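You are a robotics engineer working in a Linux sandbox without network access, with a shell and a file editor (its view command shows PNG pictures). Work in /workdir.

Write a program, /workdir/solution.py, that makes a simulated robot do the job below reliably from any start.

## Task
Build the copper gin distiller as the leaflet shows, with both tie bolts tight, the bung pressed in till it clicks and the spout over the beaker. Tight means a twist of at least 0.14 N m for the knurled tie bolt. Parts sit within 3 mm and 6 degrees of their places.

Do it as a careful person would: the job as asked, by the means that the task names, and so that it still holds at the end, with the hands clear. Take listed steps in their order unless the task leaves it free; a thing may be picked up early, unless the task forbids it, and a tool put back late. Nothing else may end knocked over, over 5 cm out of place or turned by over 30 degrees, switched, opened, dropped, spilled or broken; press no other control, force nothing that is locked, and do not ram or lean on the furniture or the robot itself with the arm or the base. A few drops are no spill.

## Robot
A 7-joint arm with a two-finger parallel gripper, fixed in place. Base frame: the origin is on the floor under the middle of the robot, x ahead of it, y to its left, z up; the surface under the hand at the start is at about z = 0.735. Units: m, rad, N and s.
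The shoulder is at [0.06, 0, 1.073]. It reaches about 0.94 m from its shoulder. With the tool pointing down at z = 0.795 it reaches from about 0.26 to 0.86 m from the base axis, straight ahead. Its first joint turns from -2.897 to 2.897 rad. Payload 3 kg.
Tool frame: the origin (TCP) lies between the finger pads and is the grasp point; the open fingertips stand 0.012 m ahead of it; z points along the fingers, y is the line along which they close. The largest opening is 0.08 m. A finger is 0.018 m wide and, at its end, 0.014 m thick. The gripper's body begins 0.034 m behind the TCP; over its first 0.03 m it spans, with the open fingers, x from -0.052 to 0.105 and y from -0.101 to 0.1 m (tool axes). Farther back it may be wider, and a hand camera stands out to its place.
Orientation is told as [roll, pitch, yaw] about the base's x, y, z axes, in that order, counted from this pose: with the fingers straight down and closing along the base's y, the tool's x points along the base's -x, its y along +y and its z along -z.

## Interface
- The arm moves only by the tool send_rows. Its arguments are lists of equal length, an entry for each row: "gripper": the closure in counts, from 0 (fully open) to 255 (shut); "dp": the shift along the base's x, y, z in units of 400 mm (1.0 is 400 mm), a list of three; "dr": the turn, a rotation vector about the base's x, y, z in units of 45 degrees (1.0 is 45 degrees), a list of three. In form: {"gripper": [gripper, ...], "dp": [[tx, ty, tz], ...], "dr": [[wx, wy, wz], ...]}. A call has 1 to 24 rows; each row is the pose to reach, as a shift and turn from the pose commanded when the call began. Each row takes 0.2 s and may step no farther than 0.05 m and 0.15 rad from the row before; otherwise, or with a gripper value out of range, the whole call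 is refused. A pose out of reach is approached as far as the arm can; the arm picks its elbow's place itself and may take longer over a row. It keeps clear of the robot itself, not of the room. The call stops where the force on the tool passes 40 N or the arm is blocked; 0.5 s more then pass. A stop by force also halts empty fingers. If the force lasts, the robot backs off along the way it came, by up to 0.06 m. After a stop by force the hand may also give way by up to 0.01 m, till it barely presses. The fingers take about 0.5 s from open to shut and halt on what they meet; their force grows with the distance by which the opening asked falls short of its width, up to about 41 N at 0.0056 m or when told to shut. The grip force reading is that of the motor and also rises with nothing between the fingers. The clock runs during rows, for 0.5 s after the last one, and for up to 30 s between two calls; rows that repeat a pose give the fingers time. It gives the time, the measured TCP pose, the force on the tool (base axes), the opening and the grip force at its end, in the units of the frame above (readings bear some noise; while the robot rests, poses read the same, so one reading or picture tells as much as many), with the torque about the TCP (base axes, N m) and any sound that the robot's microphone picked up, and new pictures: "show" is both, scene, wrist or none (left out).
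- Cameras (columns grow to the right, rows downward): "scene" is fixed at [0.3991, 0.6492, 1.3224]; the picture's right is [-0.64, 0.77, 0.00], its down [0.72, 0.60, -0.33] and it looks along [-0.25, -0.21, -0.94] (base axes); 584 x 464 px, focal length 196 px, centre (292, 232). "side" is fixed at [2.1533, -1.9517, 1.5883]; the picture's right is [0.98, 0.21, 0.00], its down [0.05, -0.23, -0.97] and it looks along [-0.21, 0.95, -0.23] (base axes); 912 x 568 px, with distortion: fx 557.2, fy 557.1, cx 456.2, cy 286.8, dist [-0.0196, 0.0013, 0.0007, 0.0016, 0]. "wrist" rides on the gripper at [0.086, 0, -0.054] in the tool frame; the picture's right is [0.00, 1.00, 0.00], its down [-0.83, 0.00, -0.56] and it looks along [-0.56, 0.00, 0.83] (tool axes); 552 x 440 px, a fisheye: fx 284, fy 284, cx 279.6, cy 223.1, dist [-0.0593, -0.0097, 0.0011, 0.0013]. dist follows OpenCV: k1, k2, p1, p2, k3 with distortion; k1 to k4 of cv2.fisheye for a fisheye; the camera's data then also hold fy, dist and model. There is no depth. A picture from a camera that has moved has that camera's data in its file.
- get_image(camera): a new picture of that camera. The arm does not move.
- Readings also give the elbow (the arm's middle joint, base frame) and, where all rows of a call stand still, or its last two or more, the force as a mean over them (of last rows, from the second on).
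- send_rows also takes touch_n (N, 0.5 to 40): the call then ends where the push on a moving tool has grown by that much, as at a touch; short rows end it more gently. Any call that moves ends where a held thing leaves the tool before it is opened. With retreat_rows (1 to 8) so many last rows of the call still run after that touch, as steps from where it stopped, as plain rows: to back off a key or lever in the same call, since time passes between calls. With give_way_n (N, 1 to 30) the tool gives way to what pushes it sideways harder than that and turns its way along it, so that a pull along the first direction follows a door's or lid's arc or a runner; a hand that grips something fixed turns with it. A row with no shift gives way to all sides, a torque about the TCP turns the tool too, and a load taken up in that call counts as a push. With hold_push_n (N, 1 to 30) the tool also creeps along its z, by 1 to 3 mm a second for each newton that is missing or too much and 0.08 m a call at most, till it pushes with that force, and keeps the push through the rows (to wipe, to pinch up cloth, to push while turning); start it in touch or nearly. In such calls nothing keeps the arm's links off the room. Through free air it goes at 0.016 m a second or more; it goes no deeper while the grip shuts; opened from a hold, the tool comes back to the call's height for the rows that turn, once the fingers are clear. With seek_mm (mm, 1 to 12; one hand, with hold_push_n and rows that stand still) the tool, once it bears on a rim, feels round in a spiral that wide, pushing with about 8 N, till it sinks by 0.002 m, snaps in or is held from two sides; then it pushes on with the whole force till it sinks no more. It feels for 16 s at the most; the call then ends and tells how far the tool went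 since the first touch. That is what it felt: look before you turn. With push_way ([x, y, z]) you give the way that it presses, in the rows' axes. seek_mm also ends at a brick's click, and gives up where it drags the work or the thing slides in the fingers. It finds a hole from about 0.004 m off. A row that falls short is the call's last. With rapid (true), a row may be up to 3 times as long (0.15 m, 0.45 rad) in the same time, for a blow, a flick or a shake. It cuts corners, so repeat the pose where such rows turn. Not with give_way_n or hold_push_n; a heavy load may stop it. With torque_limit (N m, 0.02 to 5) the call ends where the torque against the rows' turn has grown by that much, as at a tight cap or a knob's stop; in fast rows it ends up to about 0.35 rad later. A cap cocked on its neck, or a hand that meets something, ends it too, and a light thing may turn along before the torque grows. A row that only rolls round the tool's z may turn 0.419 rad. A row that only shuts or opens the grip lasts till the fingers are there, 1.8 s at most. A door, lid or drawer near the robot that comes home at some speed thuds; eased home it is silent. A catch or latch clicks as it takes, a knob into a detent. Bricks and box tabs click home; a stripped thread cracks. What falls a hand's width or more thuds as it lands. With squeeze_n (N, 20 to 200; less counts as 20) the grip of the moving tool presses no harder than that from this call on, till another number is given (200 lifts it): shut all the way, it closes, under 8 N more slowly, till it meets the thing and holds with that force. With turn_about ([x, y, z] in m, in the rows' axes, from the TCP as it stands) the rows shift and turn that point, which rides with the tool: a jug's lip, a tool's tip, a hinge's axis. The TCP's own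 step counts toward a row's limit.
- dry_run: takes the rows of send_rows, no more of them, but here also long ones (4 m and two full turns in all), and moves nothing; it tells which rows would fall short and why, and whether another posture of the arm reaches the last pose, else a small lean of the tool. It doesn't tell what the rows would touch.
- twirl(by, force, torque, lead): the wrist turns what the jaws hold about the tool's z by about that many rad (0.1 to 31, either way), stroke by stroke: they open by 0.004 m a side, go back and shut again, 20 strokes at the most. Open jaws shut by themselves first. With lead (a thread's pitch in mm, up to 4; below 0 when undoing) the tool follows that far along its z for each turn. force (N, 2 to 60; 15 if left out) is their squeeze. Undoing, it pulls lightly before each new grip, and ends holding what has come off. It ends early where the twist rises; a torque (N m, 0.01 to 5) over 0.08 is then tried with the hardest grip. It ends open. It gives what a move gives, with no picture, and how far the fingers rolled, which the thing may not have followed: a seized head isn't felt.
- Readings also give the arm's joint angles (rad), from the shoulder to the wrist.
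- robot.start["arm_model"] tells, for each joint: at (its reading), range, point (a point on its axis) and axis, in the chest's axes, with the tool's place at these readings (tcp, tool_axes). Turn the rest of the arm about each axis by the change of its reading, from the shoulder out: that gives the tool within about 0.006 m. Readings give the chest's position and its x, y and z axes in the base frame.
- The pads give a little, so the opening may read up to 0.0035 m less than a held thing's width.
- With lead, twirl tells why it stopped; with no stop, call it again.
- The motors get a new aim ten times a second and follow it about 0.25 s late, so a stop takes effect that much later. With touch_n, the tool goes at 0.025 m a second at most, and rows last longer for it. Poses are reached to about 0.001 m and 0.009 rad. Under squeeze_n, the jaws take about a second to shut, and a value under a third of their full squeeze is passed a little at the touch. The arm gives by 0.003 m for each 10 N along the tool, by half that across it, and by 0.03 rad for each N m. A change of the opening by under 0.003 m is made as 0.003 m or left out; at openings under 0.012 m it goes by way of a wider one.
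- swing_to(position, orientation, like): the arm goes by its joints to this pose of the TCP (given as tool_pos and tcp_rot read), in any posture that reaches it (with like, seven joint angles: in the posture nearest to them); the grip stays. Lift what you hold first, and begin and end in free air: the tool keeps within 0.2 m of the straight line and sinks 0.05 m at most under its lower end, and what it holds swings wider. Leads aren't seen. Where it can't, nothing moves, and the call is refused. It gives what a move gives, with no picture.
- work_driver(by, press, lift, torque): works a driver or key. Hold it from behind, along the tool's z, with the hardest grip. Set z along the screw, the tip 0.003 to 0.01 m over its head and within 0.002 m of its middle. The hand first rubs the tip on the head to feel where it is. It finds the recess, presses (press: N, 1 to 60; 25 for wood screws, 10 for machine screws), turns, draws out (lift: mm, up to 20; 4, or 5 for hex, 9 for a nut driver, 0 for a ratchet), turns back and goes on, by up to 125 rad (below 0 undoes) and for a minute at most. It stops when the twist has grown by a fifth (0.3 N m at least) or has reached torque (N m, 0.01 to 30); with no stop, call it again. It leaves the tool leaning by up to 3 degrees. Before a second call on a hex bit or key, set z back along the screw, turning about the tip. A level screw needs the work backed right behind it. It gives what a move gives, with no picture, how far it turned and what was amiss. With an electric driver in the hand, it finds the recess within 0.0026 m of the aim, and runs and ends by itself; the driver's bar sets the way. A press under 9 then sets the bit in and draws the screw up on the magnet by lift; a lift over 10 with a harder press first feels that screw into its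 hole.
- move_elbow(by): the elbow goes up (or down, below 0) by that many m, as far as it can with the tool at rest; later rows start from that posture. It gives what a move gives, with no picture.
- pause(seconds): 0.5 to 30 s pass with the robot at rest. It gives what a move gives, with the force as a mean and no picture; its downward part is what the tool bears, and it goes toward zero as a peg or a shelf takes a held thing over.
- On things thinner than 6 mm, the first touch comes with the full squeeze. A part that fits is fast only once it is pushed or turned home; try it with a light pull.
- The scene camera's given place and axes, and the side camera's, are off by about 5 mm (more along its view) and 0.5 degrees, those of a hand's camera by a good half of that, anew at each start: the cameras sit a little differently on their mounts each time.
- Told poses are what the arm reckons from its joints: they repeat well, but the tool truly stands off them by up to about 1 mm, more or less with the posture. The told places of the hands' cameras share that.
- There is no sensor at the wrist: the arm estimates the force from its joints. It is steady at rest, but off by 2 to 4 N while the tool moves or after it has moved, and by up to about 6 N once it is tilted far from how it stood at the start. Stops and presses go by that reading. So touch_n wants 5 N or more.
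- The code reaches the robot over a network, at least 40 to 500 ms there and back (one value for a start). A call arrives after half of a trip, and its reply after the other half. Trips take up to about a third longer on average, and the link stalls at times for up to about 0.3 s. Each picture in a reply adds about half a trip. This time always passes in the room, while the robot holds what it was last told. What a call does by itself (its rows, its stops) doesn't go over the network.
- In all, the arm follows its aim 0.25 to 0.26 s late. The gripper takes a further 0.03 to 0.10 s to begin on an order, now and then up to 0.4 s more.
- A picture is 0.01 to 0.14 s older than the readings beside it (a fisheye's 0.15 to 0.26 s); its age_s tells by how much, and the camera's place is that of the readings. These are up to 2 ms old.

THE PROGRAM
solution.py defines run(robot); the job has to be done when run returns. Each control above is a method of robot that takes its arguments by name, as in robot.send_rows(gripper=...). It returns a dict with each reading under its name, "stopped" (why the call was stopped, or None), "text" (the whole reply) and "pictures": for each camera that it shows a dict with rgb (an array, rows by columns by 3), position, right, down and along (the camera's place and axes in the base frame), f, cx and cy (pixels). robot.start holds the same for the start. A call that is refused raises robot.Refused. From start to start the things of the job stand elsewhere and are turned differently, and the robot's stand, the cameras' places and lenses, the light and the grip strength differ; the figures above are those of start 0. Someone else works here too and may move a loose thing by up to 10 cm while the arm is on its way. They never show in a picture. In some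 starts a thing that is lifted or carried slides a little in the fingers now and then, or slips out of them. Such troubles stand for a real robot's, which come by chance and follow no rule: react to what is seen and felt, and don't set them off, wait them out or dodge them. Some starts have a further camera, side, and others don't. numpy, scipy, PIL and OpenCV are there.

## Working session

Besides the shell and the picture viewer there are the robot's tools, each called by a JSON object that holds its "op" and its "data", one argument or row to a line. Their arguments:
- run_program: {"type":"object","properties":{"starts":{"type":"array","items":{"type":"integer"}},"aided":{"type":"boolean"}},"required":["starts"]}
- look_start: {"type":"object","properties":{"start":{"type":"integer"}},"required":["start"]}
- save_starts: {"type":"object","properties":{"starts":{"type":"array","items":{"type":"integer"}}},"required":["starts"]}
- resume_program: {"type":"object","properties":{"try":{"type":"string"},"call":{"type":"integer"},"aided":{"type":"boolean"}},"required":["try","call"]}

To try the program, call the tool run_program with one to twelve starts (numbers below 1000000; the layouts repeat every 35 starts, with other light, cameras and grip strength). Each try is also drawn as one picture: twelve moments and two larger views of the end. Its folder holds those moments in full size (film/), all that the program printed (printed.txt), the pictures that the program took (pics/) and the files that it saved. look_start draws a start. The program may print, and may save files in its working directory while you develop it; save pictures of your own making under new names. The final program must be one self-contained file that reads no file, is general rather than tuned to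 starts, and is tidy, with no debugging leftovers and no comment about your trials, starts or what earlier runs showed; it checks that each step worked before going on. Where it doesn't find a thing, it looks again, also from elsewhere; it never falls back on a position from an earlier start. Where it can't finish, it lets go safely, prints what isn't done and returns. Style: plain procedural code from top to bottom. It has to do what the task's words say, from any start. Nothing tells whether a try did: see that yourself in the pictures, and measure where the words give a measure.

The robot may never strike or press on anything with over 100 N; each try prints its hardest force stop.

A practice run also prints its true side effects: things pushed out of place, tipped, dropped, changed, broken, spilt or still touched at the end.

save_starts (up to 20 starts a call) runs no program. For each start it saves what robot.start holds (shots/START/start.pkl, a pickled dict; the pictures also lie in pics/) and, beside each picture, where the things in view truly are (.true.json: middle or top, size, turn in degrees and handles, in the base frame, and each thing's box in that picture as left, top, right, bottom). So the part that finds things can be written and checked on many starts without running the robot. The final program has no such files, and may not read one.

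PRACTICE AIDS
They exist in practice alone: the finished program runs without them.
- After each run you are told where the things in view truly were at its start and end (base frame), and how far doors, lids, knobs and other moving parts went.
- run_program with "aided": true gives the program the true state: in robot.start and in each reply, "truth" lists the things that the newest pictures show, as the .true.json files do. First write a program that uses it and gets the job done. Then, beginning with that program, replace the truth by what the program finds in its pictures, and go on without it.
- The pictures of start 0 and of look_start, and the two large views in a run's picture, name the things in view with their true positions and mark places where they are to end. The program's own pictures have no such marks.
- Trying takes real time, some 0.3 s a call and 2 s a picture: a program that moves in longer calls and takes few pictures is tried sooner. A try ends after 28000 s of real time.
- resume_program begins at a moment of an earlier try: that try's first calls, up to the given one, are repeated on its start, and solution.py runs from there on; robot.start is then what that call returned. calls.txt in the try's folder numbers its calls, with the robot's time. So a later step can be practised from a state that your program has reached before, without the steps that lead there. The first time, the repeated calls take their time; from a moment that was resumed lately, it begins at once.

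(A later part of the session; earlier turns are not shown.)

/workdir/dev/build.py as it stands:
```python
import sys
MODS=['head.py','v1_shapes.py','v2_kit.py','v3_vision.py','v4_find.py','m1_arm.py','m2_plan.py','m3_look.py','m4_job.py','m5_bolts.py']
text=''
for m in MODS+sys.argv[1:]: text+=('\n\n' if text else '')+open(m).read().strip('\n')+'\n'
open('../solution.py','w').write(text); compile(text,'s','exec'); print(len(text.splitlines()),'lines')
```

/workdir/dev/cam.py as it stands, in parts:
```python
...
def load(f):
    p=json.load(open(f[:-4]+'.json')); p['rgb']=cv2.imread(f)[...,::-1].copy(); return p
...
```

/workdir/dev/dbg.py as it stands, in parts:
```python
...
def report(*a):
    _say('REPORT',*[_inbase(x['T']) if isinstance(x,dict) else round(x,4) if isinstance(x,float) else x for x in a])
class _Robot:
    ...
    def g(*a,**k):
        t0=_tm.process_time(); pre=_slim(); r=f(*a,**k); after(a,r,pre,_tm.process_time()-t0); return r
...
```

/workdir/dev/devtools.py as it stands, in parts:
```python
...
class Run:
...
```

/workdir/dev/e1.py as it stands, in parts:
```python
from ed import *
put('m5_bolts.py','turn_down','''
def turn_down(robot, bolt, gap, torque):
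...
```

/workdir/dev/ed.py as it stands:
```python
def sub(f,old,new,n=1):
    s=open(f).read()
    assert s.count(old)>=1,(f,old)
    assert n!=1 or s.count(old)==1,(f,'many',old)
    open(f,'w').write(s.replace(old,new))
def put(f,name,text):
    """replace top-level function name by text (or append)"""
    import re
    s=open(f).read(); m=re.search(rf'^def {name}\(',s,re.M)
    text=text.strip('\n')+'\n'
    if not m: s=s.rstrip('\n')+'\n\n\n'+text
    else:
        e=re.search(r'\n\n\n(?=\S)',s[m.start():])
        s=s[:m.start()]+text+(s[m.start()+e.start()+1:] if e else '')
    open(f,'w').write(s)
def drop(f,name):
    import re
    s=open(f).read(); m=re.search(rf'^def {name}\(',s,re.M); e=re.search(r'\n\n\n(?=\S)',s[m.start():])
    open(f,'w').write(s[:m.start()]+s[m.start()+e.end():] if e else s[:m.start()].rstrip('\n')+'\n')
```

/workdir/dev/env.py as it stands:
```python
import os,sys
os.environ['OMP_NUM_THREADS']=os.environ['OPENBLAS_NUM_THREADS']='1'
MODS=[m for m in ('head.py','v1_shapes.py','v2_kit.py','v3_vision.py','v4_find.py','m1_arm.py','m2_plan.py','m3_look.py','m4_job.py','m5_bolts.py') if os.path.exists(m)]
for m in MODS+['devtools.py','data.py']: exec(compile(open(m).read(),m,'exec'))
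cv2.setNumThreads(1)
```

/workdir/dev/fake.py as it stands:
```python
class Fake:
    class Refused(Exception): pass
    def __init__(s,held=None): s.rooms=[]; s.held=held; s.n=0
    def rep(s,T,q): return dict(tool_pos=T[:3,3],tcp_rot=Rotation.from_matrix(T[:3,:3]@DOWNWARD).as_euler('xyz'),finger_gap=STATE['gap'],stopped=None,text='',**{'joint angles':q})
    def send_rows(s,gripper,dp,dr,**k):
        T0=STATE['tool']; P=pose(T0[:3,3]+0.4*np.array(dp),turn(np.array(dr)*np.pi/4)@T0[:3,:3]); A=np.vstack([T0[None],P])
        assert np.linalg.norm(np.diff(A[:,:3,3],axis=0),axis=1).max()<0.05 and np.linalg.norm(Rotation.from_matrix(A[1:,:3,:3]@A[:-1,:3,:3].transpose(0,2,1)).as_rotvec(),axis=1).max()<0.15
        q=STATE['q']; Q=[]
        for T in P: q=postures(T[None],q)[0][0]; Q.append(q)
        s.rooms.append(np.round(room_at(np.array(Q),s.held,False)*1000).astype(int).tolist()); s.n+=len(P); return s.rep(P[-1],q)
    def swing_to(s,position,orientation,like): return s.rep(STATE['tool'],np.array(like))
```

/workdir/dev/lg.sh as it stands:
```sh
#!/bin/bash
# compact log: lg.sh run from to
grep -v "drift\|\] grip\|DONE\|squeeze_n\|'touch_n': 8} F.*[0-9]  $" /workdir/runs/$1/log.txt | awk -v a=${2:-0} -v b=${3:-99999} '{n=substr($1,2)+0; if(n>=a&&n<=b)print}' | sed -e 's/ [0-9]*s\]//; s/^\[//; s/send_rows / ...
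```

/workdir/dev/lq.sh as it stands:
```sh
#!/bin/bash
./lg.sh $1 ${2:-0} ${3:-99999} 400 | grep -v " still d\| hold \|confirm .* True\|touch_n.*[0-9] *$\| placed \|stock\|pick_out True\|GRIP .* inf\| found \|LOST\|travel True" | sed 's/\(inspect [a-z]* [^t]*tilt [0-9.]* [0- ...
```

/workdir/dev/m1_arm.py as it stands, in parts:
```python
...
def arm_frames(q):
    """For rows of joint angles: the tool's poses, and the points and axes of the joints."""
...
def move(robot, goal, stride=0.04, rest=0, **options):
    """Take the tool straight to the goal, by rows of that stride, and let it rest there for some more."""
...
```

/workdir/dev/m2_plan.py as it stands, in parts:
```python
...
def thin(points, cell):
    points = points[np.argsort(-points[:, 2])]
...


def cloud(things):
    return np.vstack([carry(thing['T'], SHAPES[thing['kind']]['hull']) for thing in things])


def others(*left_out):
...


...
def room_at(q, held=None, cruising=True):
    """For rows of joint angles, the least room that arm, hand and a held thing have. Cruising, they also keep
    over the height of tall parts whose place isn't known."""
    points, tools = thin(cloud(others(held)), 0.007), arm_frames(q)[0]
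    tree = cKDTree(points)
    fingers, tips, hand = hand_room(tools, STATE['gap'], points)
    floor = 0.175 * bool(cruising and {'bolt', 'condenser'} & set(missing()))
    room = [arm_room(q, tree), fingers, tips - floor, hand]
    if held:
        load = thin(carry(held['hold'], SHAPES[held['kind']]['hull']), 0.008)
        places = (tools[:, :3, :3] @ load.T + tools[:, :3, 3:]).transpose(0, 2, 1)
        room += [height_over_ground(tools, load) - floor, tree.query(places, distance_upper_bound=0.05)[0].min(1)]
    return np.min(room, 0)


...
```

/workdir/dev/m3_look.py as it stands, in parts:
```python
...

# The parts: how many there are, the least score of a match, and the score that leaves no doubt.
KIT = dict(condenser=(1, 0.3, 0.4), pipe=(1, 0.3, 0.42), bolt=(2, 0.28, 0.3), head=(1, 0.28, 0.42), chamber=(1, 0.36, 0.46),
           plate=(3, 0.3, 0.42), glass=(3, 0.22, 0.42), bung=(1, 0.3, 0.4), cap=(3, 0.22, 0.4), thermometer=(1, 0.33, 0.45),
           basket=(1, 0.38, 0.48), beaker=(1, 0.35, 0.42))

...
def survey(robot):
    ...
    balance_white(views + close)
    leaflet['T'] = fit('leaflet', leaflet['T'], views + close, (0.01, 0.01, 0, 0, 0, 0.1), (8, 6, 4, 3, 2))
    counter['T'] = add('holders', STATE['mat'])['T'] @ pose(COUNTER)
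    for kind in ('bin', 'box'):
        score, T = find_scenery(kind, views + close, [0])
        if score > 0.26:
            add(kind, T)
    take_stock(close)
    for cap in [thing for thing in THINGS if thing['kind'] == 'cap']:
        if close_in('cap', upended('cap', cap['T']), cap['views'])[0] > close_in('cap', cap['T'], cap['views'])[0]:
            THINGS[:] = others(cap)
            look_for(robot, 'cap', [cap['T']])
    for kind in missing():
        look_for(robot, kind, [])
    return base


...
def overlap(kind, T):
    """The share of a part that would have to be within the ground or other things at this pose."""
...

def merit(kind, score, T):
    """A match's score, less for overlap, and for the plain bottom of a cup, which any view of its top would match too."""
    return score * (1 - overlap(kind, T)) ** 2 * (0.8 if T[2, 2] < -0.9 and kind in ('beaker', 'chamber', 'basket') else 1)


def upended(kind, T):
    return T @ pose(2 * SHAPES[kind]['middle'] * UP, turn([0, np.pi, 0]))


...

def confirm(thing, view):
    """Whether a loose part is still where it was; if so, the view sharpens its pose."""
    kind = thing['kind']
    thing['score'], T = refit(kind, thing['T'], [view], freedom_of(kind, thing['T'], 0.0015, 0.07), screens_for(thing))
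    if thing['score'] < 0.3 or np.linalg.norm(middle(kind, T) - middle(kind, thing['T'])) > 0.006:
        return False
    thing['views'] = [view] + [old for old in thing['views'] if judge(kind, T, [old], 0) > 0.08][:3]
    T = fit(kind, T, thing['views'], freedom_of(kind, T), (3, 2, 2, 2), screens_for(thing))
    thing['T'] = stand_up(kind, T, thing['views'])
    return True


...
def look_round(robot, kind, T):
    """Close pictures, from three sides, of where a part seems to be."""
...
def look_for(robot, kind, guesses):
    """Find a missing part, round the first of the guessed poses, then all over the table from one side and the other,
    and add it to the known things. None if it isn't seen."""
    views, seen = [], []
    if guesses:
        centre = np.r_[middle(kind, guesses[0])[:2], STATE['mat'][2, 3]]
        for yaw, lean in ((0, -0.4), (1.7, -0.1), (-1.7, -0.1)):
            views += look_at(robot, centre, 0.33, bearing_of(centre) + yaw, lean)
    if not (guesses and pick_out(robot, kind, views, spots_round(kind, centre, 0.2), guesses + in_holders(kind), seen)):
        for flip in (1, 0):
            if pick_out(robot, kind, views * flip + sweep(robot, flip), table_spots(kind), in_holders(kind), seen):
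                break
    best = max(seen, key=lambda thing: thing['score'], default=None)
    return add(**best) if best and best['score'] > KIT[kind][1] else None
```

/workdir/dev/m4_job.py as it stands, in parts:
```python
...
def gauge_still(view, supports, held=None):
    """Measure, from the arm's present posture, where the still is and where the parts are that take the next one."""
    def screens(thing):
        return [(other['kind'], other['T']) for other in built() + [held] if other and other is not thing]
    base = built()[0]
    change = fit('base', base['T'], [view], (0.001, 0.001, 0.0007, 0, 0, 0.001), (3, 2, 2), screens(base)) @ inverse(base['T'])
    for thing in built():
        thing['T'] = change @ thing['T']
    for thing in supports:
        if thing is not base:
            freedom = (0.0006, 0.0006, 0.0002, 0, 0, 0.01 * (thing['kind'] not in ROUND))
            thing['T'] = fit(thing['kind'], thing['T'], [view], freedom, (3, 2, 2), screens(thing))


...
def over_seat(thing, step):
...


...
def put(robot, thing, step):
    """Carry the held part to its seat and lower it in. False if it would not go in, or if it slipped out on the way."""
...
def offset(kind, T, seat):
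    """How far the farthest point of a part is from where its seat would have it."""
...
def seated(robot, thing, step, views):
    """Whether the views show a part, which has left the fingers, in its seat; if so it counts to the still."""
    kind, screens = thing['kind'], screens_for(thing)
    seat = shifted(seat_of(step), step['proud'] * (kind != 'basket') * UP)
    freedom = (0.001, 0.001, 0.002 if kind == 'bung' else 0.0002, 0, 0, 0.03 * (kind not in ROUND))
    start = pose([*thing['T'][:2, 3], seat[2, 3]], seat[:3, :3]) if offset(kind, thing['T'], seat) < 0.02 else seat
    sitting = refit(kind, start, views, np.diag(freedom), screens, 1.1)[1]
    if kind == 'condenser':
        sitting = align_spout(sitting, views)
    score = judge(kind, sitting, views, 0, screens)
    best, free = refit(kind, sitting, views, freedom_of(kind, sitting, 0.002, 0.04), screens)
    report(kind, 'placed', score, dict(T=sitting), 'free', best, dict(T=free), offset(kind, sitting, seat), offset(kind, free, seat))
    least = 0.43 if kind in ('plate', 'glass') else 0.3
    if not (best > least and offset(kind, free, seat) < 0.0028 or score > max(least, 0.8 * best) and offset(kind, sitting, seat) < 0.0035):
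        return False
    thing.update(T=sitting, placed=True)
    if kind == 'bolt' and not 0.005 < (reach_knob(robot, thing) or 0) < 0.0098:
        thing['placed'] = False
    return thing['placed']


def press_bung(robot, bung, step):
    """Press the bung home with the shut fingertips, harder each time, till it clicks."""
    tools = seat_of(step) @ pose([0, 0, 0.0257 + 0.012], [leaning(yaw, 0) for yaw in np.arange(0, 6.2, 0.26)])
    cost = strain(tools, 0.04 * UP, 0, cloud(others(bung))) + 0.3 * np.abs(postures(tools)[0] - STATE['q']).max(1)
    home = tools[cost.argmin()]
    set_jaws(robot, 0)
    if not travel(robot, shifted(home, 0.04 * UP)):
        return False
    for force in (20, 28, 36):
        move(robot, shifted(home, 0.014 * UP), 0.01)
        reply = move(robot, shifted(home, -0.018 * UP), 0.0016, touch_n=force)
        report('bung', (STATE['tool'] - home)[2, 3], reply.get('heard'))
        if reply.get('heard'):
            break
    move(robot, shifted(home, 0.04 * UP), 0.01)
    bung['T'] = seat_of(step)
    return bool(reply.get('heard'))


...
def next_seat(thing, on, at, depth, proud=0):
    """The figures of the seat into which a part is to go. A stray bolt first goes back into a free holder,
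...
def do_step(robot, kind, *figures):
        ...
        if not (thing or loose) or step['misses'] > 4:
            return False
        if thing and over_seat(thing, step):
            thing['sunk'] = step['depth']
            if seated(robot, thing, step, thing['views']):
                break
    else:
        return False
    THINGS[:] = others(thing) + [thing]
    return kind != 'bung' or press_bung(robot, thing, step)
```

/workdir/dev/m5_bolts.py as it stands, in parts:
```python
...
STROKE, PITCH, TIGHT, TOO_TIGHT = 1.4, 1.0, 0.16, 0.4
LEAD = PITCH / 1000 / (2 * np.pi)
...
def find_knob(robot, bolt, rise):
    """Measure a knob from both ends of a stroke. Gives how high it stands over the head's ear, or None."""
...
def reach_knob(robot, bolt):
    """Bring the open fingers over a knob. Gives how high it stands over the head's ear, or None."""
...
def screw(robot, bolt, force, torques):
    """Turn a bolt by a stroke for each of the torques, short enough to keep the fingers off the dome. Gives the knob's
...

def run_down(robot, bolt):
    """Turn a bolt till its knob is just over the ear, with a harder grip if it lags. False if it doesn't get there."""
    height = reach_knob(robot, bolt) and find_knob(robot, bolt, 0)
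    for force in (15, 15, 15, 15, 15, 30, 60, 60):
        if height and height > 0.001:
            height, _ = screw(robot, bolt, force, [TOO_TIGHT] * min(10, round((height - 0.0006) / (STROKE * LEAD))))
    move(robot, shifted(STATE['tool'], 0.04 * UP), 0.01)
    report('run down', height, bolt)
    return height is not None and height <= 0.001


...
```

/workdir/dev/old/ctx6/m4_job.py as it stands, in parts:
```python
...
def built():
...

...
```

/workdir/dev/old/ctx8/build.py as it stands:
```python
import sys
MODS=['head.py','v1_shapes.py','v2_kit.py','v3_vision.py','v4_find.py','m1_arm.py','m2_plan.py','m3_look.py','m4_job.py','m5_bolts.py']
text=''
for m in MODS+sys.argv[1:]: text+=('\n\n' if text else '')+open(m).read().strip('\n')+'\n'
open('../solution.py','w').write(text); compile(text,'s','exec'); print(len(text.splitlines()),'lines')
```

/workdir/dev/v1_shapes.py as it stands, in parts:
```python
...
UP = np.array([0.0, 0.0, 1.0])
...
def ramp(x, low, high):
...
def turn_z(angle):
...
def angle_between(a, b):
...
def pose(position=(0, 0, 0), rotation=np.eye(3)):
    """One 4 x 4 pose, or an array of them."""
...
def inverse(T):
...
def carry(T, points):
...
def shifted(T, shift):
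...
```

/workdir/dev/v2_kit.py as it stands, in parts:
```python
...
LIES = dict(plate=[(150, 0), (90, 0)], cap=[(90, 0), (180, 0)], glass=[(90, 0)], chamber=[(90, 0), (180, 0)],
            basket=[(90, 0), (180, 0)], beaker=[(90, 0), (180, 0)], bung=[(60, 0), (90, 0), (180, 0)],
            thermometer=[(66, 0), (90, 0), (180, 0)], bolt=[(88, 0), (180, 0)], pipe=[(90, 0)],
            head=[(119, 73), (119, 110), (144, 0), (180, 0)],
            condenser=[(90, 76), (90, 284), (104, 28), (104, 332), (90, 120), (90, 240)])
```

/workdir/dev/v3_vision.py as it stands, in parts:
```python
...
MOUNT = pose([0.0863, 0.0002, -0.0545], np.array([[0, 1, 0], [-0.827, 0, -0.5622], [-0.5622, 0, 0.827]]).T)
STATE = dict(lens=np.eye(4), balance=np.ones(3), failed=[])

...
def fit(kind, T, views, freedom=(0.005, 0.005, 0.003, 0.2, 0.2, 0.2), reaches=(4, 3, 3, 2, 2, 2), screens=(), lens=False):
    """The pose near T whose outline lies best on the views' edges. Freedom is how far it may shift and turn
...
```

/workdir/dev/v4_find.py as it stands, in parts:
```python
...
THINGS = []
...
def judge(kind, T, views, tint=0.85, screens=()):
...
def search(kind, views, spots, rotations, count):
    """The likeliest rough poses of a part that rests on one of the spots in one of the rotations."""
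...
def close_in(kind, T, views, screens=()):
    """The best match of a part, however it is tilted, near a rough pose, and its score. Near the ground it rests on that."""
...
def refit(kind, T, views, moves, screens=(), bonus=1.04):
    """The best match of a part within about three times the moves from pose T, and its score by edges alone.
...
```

```bash
cd /workdir/dev; python - <<'E'
import glob,pickle,numpy as np
for f in sorted(glob.glob('../runs/02[234]*/rec.pkl')):
    s=[r for r in pickle.load(open(f,'rb'))['rec'] if r['tag']=='state'][-1]
    h=[t for t in s['things'] if t['kind']=='head' and t.get('placed')]; b=[t for t in s['things'] if t['kind']=='bolt' and t.get('placed')]
    if h and len(b)==2: print([round((x['T']-h[0]['T'])[2,3]*1000+142,1).item() for x in b],end=' ')
E
echo; ./lq.sh 024_start8 700 | grep -v "short -\?0.00[0-2].* True\| knob \|twirl" | head -40
```

```text
[-0.3, 0.5] [0.6, 0.5] [0.9, 0.3] [1.7, 0.5] [-0.3, -0.3] [1.6, 0.8] [0.8, -0.8] [0.5, -0.0] [3.8, 0.3] 
716 condenser short 0.0 True
738 pipe short 0.0056 True
742 pipe short 0.0046 True
745 NOT SEATED
759 NOT SEATED
771 {} F [0.9,1.3,4.5] gap 0.0199 [76.5,2.4,287.4] tilt 0.0 stopped in row 4: limit at 60 N
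771 travel False 0.4s
788 inspect pipe 0.1102 [7.5,-8.3,87.6] tilt 97.2 0.1091
802 inspect pipe 0.109 [-7.0,-19.2,102.4] tilt 100.3 0.1074
817 inspect pipe 0.1297 [62.7,45.5,32.9] tilt 22.3 0.1268
817 pick_out False 62s
862 inspect pipe 0.5114 [-1.9,-201.0,11.1] tilt 95.8 0.4837
862 PINCH pipe 12.6 w12 1.7s [-21.2,10.4,50.4] 15
873 TAKE FAILED
901 inspect pipe 0.5366 [-2.5,-200.2,8.4] tilt 93.3 0.5249
901 PINCH pipe 12.1 w12 1.7s [-20.5,10.3,50.8] 20
918 set down pipe True [-272.0,-160.1,28.6] tilt 92.6
946 inspect pipe 0.6643 [-269.2,-162.2,5.3] tilt 89.3 0.6489
946 GRIP pipe 7.5 lean -80 w12 4.5s
966 pipe short -0.0065 False
970 pipe short 0.0076 True
974 pipe short 0.0059 True
978 pipe short -0.0058 False
989 set down pipe True [-299.4,-189.5,6.8] tilt 81.7
1017 inspect pipe 0.7132 [-299.7,-192.3,5.8] tilt 91.0 0.6819
1017 GRIP pipe 7.9 lean -80 w12 2.8s
1039 NOT SEATED
1052 NOT SEATED
1080 inspect pipe 0.3347 [42.9,-12.8,18.9] tilt 81.0 0.3149
1097 inspect pipe 0.2551 [43.0,-9.9,21.7] tilt 92.5 0.2467
1097 pick_out False 69s
1125 pick_out False 234s
1153 pick_out False 204s
1153 PINCH pipe inf w12 2.1s [-61.9,2.3,35.5] 55
1182 inspect pipe 0.3246 [41.9,-13.0,20.9] tilt 92.9 0.314
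1200 inspect pipe 0.295 [42.1,-12.8,19.7] tilt 92.1 0.2878
1213 inspect pipe 0.2514 [45.5,-69.4,73.5] tilt 169.8 0.1803
1213 pick_out False 105s
1244 pick_out False 310s
1272 pick_out False 224s
```

```bash
cd /workdir/dev; grep -n "limit" ../runs/024_start13/log.txt ../runs/024_start8/log.txt | cut -c1-260
```

```text
../runs/024_start13/log.txt:52:[137 248s]    send_rows {'touch_n': 28} F [-3.7, -2.1, 8.8] M [0.1, 0.25, 0.03] gap 0.0 {'heard': 'snap'} [-39.4, 27.2, 117.4] tilt 0.0 stopped in row 2: the force on the tool passed its limit at 76 N (the readings are from after
../runs/024_start8/log.txt:429:[771 1710s]    send_rows {} F [0.9, 1.3, 4.5] M [-0.36, 0.38, 0.18] gap 0.0199  [76.5, 2.4, 287.4] tilt 0.0 stopped in row 4: the force on the tool passed its limit at 60 N (the readings are from after the stop)
```

```bash
cd /workdir/dev; ./lg.sh 024_start13 130 140 170; grep -h "REPORT bung -\?0\.\|{'touch_n': \(20\|28\|36\)}" ../runs/02[234]*/log.txt | sed "s/.*touch_n': \([0-9]*\)} F \[[^,]*,[^,]*, \([^]]*\)\].*row \([0-9]*\).*/(\1 F\2 r\3)/; s/.*REPORT bung//" | tr '\n' ' ' | sed 's/snap/snap\n/g'; ./lg.sh 024_start8 720 772 170 | grep -v "touch_n': 8"; python tr.py 024_start8 pipe,condenser,head 700 800; python - <<'E'
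import glob,pickle,numpy as np,re
for f in sorted(glob.glob('../runs/02[234]*/rec.pkl')):
    s=[r for r in pickle.load(open(f,'rb'))['rec'] if r['tag']=='state']
    s=[r for r in s if sum(t['kind']=='bolt' and t.get('placed',False) for t in r['things'])==2]
    z=[float(m[1]) for l in open(f[:-7]+'log.txt') if (m:=re.search(r'REPORT knob 0.[4-9]\d* \[.*, (.*)\]',l))]
    if s and len(z)>12: s=s[0]; h=[t for t in s['things'] if t['kind']=='head'][0]; hz=(h['T']-s['things'][0]['T'])[2,3]*1000; print(round(hz,1),round(np.median(z[-6:])+142-hz,1),end='; ')
E
```

```text
134 {'touch_n': 20} F [0.6,-0.1,-0.1] gap 0.0 stopped in row 12
134 bung 0.0042 None
136 {'touch_n': 28} F [-6.4,-2.2,17.1] gap 0.0 
137 {'touch_n': 28} F [-3.7,-2.1,8.8] gap 0.0 {'heard': 'snap'} [-39.4,27.2,117.4] tilt 0.0 stopped in row 2: the force on the tool passed its limit at 76 N (the readings
137 bung -0.0001 snap
(20 F3.4 r17)  -0.0006 snap
 (20 F0.0 r14)  0.0035 None (28 F5.7 r19)  -0.0006 snap
 [136 261s]    send_rows {'touch_n': 20} F [-0.8, -0.8, 12.8] M [-0.26, 0.27, 0.15] gap 0.0    (20 F4.4 r5)  0.0001 snap
 [163 346s]    send_rows {'touch_n': 20} F [-6.0, -2.6, 15.0] M [-0.24, 0.23, 0.05] gap 0.0    (20 F3.8 r2)  0.0002 snap
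 (20 F-0.5 r14)  0.003 snap
 (20 F-0.1 r12)  0.0042 None [136 247s]    send_rows {'touch_n': 28} F [-6.4, -2.2, 17.1] M [0.03, 0.03, 0.01] gap 0.0    (28 F8.8 r2)  -0.0001 snap
 (20 F1.3 r14)  0.0032 None [138 238s]    send_rows {'touch_n': 28} F [-1.9, -2.9, 9.3] M [-0.06, -0.04, -0.09] gap 0.0    (28 F5.7 r8)  -0.0001 snap
 [138 273s]    send_rows {'touch_n': 20} F [-1.5, -5.4, 13.9] M [-0.12, 0.11, 0.28] gap 0.0    (20 F1.9 r6)  -0.0002 snap
 [131 232s]    send_rows {'touch_n': 20} F [-5.1, -1.4, 14.4] M [-0.24, 0.14, -0.16] gap 0.0    (20 F0.7 r2)  -0.0 snap
 (20 F1.8 r10)  0.0093 None (28 F3.7 r14)  0.0088 None (36 F3.9 r15)  0.0089 None (20 F1.1 r15)  0.0002 snap
 724 confirm pipe True 0.78 d [-0.0,-0.0,0.1] [304.7,-126.0,-0.4] tilt 0.1
727 confirm pipe True 0.79 d [-0.0,0.1,0.0] [304.8,-126.0,-0.3] tilt 0.2
734 hold pipe 0.66 d [0.1,0.3,-0.0] rot [-0.6,0.1,0.0]
734 still d [-0.1,-0.1,0.3] head [1.1,-0.5,219.4] tilt 0.0 condenser [124.7,0.1,89.2] tilt 0.0
736 hold pipe 0.63 d [-0.1,0.1,0.1] rot [-0.2,-0.3,-0.0]
736 still d [-0.2,-0.2,0.3] head [1.1,-0.5,219.4] tilt 0.0 condenser [124.7,0.2,89.2] tilt 0.0
738 {'touch_n': 6} F [0.1,0.9,2.5] gap 0.0109 stopped in row 9
738 pipe short 0.0056 True
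740 hold pipe 0.59 d [0.4,0.4,0.9] rot [-0.4,1.1,0.2]
740 still d [0.1,0.1,0.4] head [1.0,-0.5,219.4] tilt 0.0 condenser [124.5,-0.1,89.2] tilt 0.0
742 {'touch_n': 6} F [1.4,0.6,2.5] gap 0.0109 stopped in row 10
742 pipe short 0.0046 True
745 pipe placed 0.6038 [62.3,2.6,250.3] tilt 0.0 free 0.6131 [62.7,4.4,248.3] tilt 2.1 0.0038 0.0062
745 NOT SEATED
759 pipe placed 0.5057 [61.7,2.2,250.2] tilt 0.0 free 0.585 [61.5,2.1,248.3] tilt 0.5 0.0039 0.0044
759 NOT SEATED
771 {} F [0.9,1.3,4.5] gap 0.0199 [76.5,2.4,287.4] tilt 0.0 stopped in row 4: the force on the tool passed its limit at 60 N (the readings are from after the stop)
771 travel False 0.4s
700 distiller head [-1, 2, 243, 180, 2]
700 condenser [362, -213, 88, -26, 0]
700 swan neck pipe [305, -125, 30, 0, 0]
708 condenser [362, -213, 113, -21, 0]
709 condenser [362, -213, 203, -21, 0]
710 condenser [125, -11, 223, 2, 0]
713 condenser [125, -11, 203, 0, 0]
715 condenser [125, -11, 201, 1, 0]
716 condenser [125, -11, 177, 1, 0]
730 swan neck pipe [305, -125, 55, 0, 1]
731 swan neck pipe [311, -109, 325, 0, 1]
732 swan neck pipe [63, 1, 319, 0, 0]
735 swan neck pipe [62, 0, 299, 0, 1]
737 swan neck pipe [64, -1, 297, 0, 1]
738 condenser [123, -11, 177, 1, 2]
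738 swan neck pipe [61, 0, 287, 1, 7]
739 swan neck pipe [61, -1, 299, 1, 7]
741 swan neck pipe [62, -1, 297, 1, 6]
743 swan neck pipe [62, 2, 280, -1, 2]
764 condenser [125, -16, 177, 1, 5]
764 swan neck pipe [61, -8, 280, -6, 9]
765 distiller head [0, -30, 251, 180, 5]
765 condenser [125, -39, 183, 1, 12]
765 swan neck pipe [62, -45, 286, -6, 18]
766 distiller head [0, -28, 250, 180, 5]
766 swan neck pipe [62, -43, 286, -6, 19]
768 distiller head [14, -21, 243, 164, 2]
768 condenser [128, -74, 177, -18, 5]
768 swan neck pipe [69, -49, 283, -24, 11]
769 condenser [131, -68, 177, -18, 0]
769 swan neck pipe [70, -40, 287, -21, 7]
773 distiller head [6, -23, 246, 164, 2]
773 condenser [125, -69, 183, -17, 2]
773 swan neck pipe [53, -60, 291, -35, 13]
774 distiller head [5, -21, 246, 169, 1]
774 condenser [127, -56, 180, -13, 2]
774 swan neck pipe [40, -73, 287, -50, 18]
776 distiller head [6, -12, 243, 170, 2]
776 condenser [128, -46, 177, -11, 0]
776 swan neck pipe [25, -186, 7, 116, 90]
219.4 0.6; 219.4 0.8; 219.2 1.0; 219.4 1.7; 219.5 -0.1; 219.2 0.5; 219.4 0.7; 219.4 0.7; 219.4 3.8; 
```

```bash
cd /workdir/dev; cat > tmp.py <<'E'
from ed import *
put('m5_bolts.py','run_down','''def run_down(robot, bolt):
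    """Turn a bolt till its knob is just over the ear, with a harder grip if it lags. False if it doesn't get near."""
    height = reach_knob(robot, bolt) and find_knob(robot, bolt, 0)
    for force in (15, 15, 15, 15, 30, 60, 60):
        if height and height > 0.0019:
            height, _ = screw(robot, bolt, force, [TOO_TIGHT] * min(11, round((height - 0.0015) / (STROKE * LEAD))))
    move(robot, shifted(STATE['tool'], 0.04 * UP), 0.01)
    report('run down', height, bolt)
    return height is not None and height < 0.004
''')
sub('m3_look.py','''# The parts: how many there are, the least score of a match, and the score that leaves no doubt.
KIT = dict(condenser=(1, 0.3, 0.4), pipe=(1, 0.3, 0.42), bolt=(2, 0.28, 0.3), head=(1, 0.28, 0.42), chamber=(1, 0.36, 0.46),
           plate=(3, 0.3, 0.42), glass=(3, 0.22, 0.42), bung=(1, 0.3, 0.4), cap=(3, 0.22, 0.4), thermometer=(1, 0.33, 0.45),
           basket=(1, 0.38, 0.48), beaker=(1, 0.35, 0.42))''','''# The parts: how many there are, the least score of a match, the score that leaves no doubt, and the least score in the seat.
KIT = dict(condenser=(1, 0.3, 0.4, 0.3), pipe=(1, 0.3, 0.42, 0.35), bolt=(2, 0.28, 0.3, 0.27), head=(1, 0.28, 0.42, 0.35),
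           chamber=(1, 0.36, 0.46, 0.43), plate=(3, 0.3, 0.42, 0.43), glass=(3, 0.22, 0.42, 0.43), bung=(1, 0.3, 0.45, 0.48),
           cap=(3, 0.22, 0.4, 0.35), thermometer=(1, 0.33, 0.45, 0.43), basket=(1, 0.38, 0.48, 0.3), beaker=(1, 0.35, 0.42, 0.3))''')
put('m3_look.py','merit','''def merit(kind, score, T):
    """A match's score, less for overlap, for a tilt at which the part doesn't rest by itself, and for the plain bottom
    of a cup, which any view of its top would match too."""
    askew = min(abs(np.degrees(angle_between(T[:3, 2], UP)) - tilt) for tilt, _ in [(0, 0), *LIES[kind]])
    plain = T[2, 2] < -0.9 and kind in ('beaker', 'chamber', 'basket')
    return score * (1 - overlap(kind, T)) ** 2 * (1 - 0.12 * ramp(askew, 12, 25)) * (1 - 0.2 * plain)
''')
sub('m3_look.py','''    for cap in [thing for thing in THINGS if thing['kind'] == 'cap']:
        if close_in('cap', upended('cap', cap['T']), cap['views'])[0] > close_in('cap', cap['T'], cap['views'])[0]:
            THINGS[:] = others(cap)
            look_for(robot, 'cap', [cap['T']])
''','''    for thing in list(filter(doubtful, THINGS)):
        THINGS[:] = others(thing)
        look_for(robot, thing['kind'], [thing['T']])
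''')
sub('m3_look.py','''def confirm(thing, view):''','''def doubtful(thing):
    """Whether a part may have fallen over: it seems tilted, or is a cap that matches better upside down."""
    kind, T = thing['kind'], thing['T']
    return T[2, 2] < 0.98 or kind == 'cap' and close_in(kind, upended(kind, T), thing['views'])[0] > close_in(kind, T, thing['views'])[0]


def confirm(thing, view):''')
sub('m3_look.py','''    and add it to the known things. None if it isn't seen."""
    views, seen = [], []
''','''    and add it to the known things. None if it isn't seen. Meanwhile the arm keeps clear of the guessed poses."""
    views, seen, STATE['guessed'] = [], [], [dict(kind=kind, T=T) for T in guesses]
''')
sub('m3_look.py','''    best = max(seen, key=lambda thing: thing['score'], default=None)
''','''    best, STATE['guessed'] = max(seen, key=lambda thing: thing['score'], default=None), []
''')
sub('v3_vision.py',"failed=[])","failed=[], guessed=[])")
sub('m2_plan.py',"thin(cloud(others(held)), 0.007), arm_frames(q)[0]","thin(cloud(others(held) + STATE['guessed']), 0.007), arm_frames(q)[0]")
sub('m4_job.py','''    least = 0.43 if kind in ('plate', 'glass') else 0.3
    if not (best > least and offset(kind, free, seat) < 0.0028 or score > max(least, 0.8 * best) and offset(kind, sitting, seat) < 0.0035):
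        return False
    thing.update(T=sitting, placed=True)
    if kind == 'bolt' and not 0.005 < (reach_knob(robot, thing) or 0) < 0.0098:
        thing['placed'] = False
    return thing['placed']
''','''    least, play = KIT[kind][3], 0.0055 if kind == 'pipe' else 0.0035
    if not (best > least and offset(kind, free, seat) < 0.8 * play or score > max(least, 0.8 * best) and offset(kind, sitting, seat) < play):
        return False
    THINGS[:] = others(thing) + [thing]
    thing.update(T=sitting, placed=True)
    if kind == 'bolt':
        thing['placed'] = 0.005 < (reach_knob(robot, thing) or 0) < 0.0103
    if kind == 'bung':
        thing['placed'] = press_bung(robot, thing, step)
    return thing['placed']
''')
sub('m4_job.py','''"""Whether the views show a part, which has left the fingers, in its seat; if so it counts to the still."""''','''"""Whether the views show a part, which has left the fingers, in its seat; if so it counts to the still. A bolt also
    has to stand as low as in its nut, and the bung has to click home."""''')
sub('m4_job.py','''        move(robot, shifted(home, 0.014 * UP), 0.01)
        reply = move(robot, shifted(home, -0.018 * UP), 0.0016, touch_n=force)''','''        move(robot, shifted(home, 0.012 * UP), 0.01)
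        reply = move(robot, shifted(home, -0.014 * UP), 0.0014, touch_n=force)''')
sub('m4_job.py','''    THINGS[:] = others(thing) + [thing]
    return kind != 'bung' or press_bung(robot, thing, step)''','''    return True''')
E
python tmp.py; grep -h -B1 -A3 "bolt placed" ../runs/02[234]*/log.txt | grep "REPORT knob" | sed 's/.*, \(.*\)\].*/\1/' | tr '\n' ' '; tail -32 m4_job.py
```

```text
85.2 84.7 85.2 85.1 85.2 85.1 84.9 85.3 85.3 85.0 85.7 85.9 84.7 84.7 84.7 84.7 85.6 85.3 85.0 85.4 85.2 85.2 85.2 85.3 85.4 85.9 85.6     """Fit one part, finding and taking it anew where it was moved, fell or does not sit right. False if that keeps failing."""
    thing, step = None, dict(next_seat(None, *figures), kind=kind, misses=0)
    for _ in range(12):
        seat = rest_of(step)
        loose = [thing] if thing else [other for other in THINGS if other['kind'] == kind and not other.get('placed')]
        guesses = [seat]
        if loose:
            ways = [(choose_grip(other, rest_of({**step, **next_seat(other, *figures)})), other) for other in loose]
            (cost, grip, width), thing = min(ways, key=lambda way: way[0][0])
            direct = np.isfinite(cost) and step['misses'] % 3 < 2
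            if not direct:
                cost, grip, width = choose_pinch(thing)
            if not np.isfinite(cost) and make_room(robot, thing, step):
                continue
            thing['width'] = width
            step.update(next_seat(thing, *figures), misses=step['misses'] + 1)
            if np.isfinite(cost) and fit_part(robot, thing, step, grip, direct):
                break
            step.update(next_seat(None, *figures))
            THINGS[:], guesses = others(thing), [thing['T'], seat]
            if over_seat(thing, step) and seated(robot, thing, step, look_round(robot, kind, seat)):
                break
        thing = look_for(robot, kind, guesses)
        if not (thing or loose) or step['misses'] > 4:
            return False
        if thing and over_seat(thing, step):
            thing['sunk'] = step['depth']
            if seated(robot, thing, step, thing['views']):
                break
    else:
        return False
    return True
```

```bash
cd /workdir/dev; cat > tmp.py <<'E'
from ed import *
sub('m4_job.py','''                break
            step.update(next_seat(None, *figures))
            THINGS[:], guesses = others(thing), [thing['T'], seat]
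            if over_seat(thing, step) and seated(robot, thing, step, look_round(robot, kind, seat)):
                break
''','''                return True
            step.update(next_seat(None, *figures))
            if over_seat(thing, step) and seated(robot, thing, step, look_round(robot, kind, seat)):
                return True
            THINGS[:], guesses = others(thing), [thing['T'], seat]
''')
sub('m4_job.py','''                break
    else:
        return False
    return True''','''                return True
    return False''')
sub('m4_job.py','''    change = fit('base', base['T'], [view], (0.001, 0.001, 0.0007, 0, 0, 0.001), (3, 2, 2), screens(base)) @ inverse(base['T'])
''','''    T = fit('base', base['T'], [view], (0.001, 0.001, 0.0007, 0, 0, 0.001), (3, 2, 2), screens(base))
    score, pushed = refit('base', T, [view], np.diag([0.004, 0.004, 0.0005, 0, 0, 0.05]), screens(base))
    if score > 0.12 + judge('base', T, [view], 0, screens(base)):
        report('PUSHED', score, dict(T=pushed))
        T = pushed
    change = T @ inverse(base['T'])
''')
E
python tmp.py; cat > t_push.py <<'E'
exec(open('env.py').read())
rng=np.random.default_rng(0); gains=[]; ok=[]
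for name in sys.argv[1:]:
    r=Run(name); last=-99
    for x in r.rec:
        if x['tag']!='still' or x['call']<last+6: continue
        last=x['call']; v=r.load(x); base=built()[0]; sc=[(o['kind'],o['T']) for o in THINGS[1:] if o.get('placed') or 'hold' in o]
        T=base['T']; s,P=refit('base',T,[v],np.diag([0.004,0.004,0.0005,0,0,0.05]),sc); j=judge('base',T,[v],0,sc); gains.append((round(s-j,2),round(j,2),name,x['call']))
        W=T@pose([*rng.normal(0,0.003,2),0],turn_z(rng.normal(0,0.04))); W=fit('base',W,[v],(0.001,0.001,0.0007,0,0,0.001),(3,2,2),sc)
        s,P=refit('base',W,[v],np.diag([0.004,0.004,0.0005,0,0,0.05]),sc); P=P if s>0.12+judge('base',W,[v],0,sc) else W
        e=lambda A:np.linalg.norm(carry(A,[[0,0,.08],[.125,0,.1]])-carry(T,[[0,0,.08],[.125,0,.1]]),axis=1).max()*1000
        ok.append((e(W),e(P)))
print(len(gains),[tuple(map(str,g)) for g in sorted(gains)[-6:]]); print('judge pct',np.percentile([g[1] for g in gains],[0,10,50,90])); print(np.percentile(ok,[25,50,75,90,100],axis=0).T.round(1))
E
python t_push.py 024_start13 024_start20 023_start12 023_start14 024_start22 & python t_push.py 024_start8; wait
```

```text
26 [('0.0', '0.52', '024_start8', '111'), ('0.0', '0.52', '024_start8', '315'), ('0.0', '0.57', '024_start8', '251'), ('0.0', '0.61', '024_start8', '159'), ('0.01', '0.46', '024_start8', '400'), ('0.03', '0.49', '024_start8', '136')]
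judge pct [0.    0.    0.455 0.52 ]
[[ 3.4  4.7  6.6  8.1 14.1]
 [ 0.3  0.7  2.1  6.3  8.5]]
103 [('0.02', '0.41', '024_start20', '467'), ('0.02', '0.43', '023_start14', '456'), ('0.02', '0.51', '024_start22', '146'), ('0.03', '0.35', '024_start13', '804'), ('0.04', '0.55', '024_start13', '174'), ('0.07', '0.34', '023_start12', '369')]
judge pct [0.26 0.33 0.49 0.59]
[[ 3.7  5.4  7.5  9.7 16. ]
 [ 0.3  0.4  0.7  1.5  5.9]]
```

```bash
cd /workdir/dev; grep -n "twirl" sim.py fake.py | cut -c1-330; python build.py dbg.py; timeout 570 python sim.py 024_start20 20 0.1 1 | tail -5; grep "DONE\|FAILED\|run down\|tighten\|Error\|File" /tmp/sim20/log.txt | tail -14 | cut -c1-120
```

```text
sim.py:43:    def twirl(s,by,torque,**k):
1799 lines
[24 0s] DONE beaker
[48 0s] DONE thermometer
[76 0s] DONE bung
[97 0s] DONE plate
[118 0s] DONE cap
[138 0s] DONE glass
[160 0s] DONE plate
[181 0s] DONE cap
[201 0s] DONE glass
[266 0s] DONE plate
```

```bash
cd /workdir/dev; sed -n 43,50p sim.py | cut -c1-260; timeout 575 python sim.py 024_start20 20 0 1 | tail -5; grep "DONE\|FAILED\|run down\|tighten\|Error\|File" /tmp/sim20/log.txt | tail -14 | cut -c1-120
```

```text
    def twirl(s,by,torque,**k):
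        w=min([w for w in W if w['kind']=='bolt'],key=lambda w:np.linalg.norm((w['T']-s.T)[:2,3])); head=[w for w in W if w['kind']=='head'][0]
        n=np.clip(((w['T']-head['T'])[2,3]+0.142)*6283,0,by); w['T']=shifted(w['T'],-n/6283*UP); return s.rep('torque asked' if n<by else None,**{'fingers rolled':n})
    def get_image(s,camera):
        told=s.T@MOUNT; C=inverse(told@STATE['lens']); im=np.full((440,552,3),130,np.uint8); polys=[]; a=np.linspace(0,2*np.pi,25)
        for w in W:
            sh,L=SHAPES[w['kind']],C@w['T']; c=middle(w['kind'],L)
            if w['kind']!='holders' and (np.linalg.norm(c)>0.7 or c[2]<0): continue
The still is built.
ended 765 calls 314 s
[328 0s] DONE head
[363 0s] DONE bolt
[401 0s] DONE bolt
[480 0s] REPORT run down 0.0014 [-0.1, 44.9, 79.7] tilt 0.1
[557 0s] REPORT run down 0.0016 [-0.1, -45.7, 79.9] tilt 0.2
[584 0s] REPORT tighten 0.0017 0.0005 False [-0.1, -45.8, 78.8] tilt 0.2
[611 0s] REPORT tighten 0.0014 0.0003 False [-0.1, 44.9, 78.6] tilt 0.1
[638 0s] REPORT tighten 0.0005 -0.0001 True [-0.1, -45.8, 78.1] tilt 0.2
[665 0s] REPORT tighten 0.0004 -0.0001 True [-0.1, 44.9, 78.1] tilt 0.1
[692 0s] REPORT tighten -0.0001 -0.0001 True [-0.1, -45.8, 78.1] tilt 0.2
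[719 0s] REPORT tighten -0.0001 -0.0001 True [-0.1, 44.9, 78.1] tilt 0.1
[719 0s] DONE fasten
[743 0s] DONE condenser
[764 0s] DONE pipe
```

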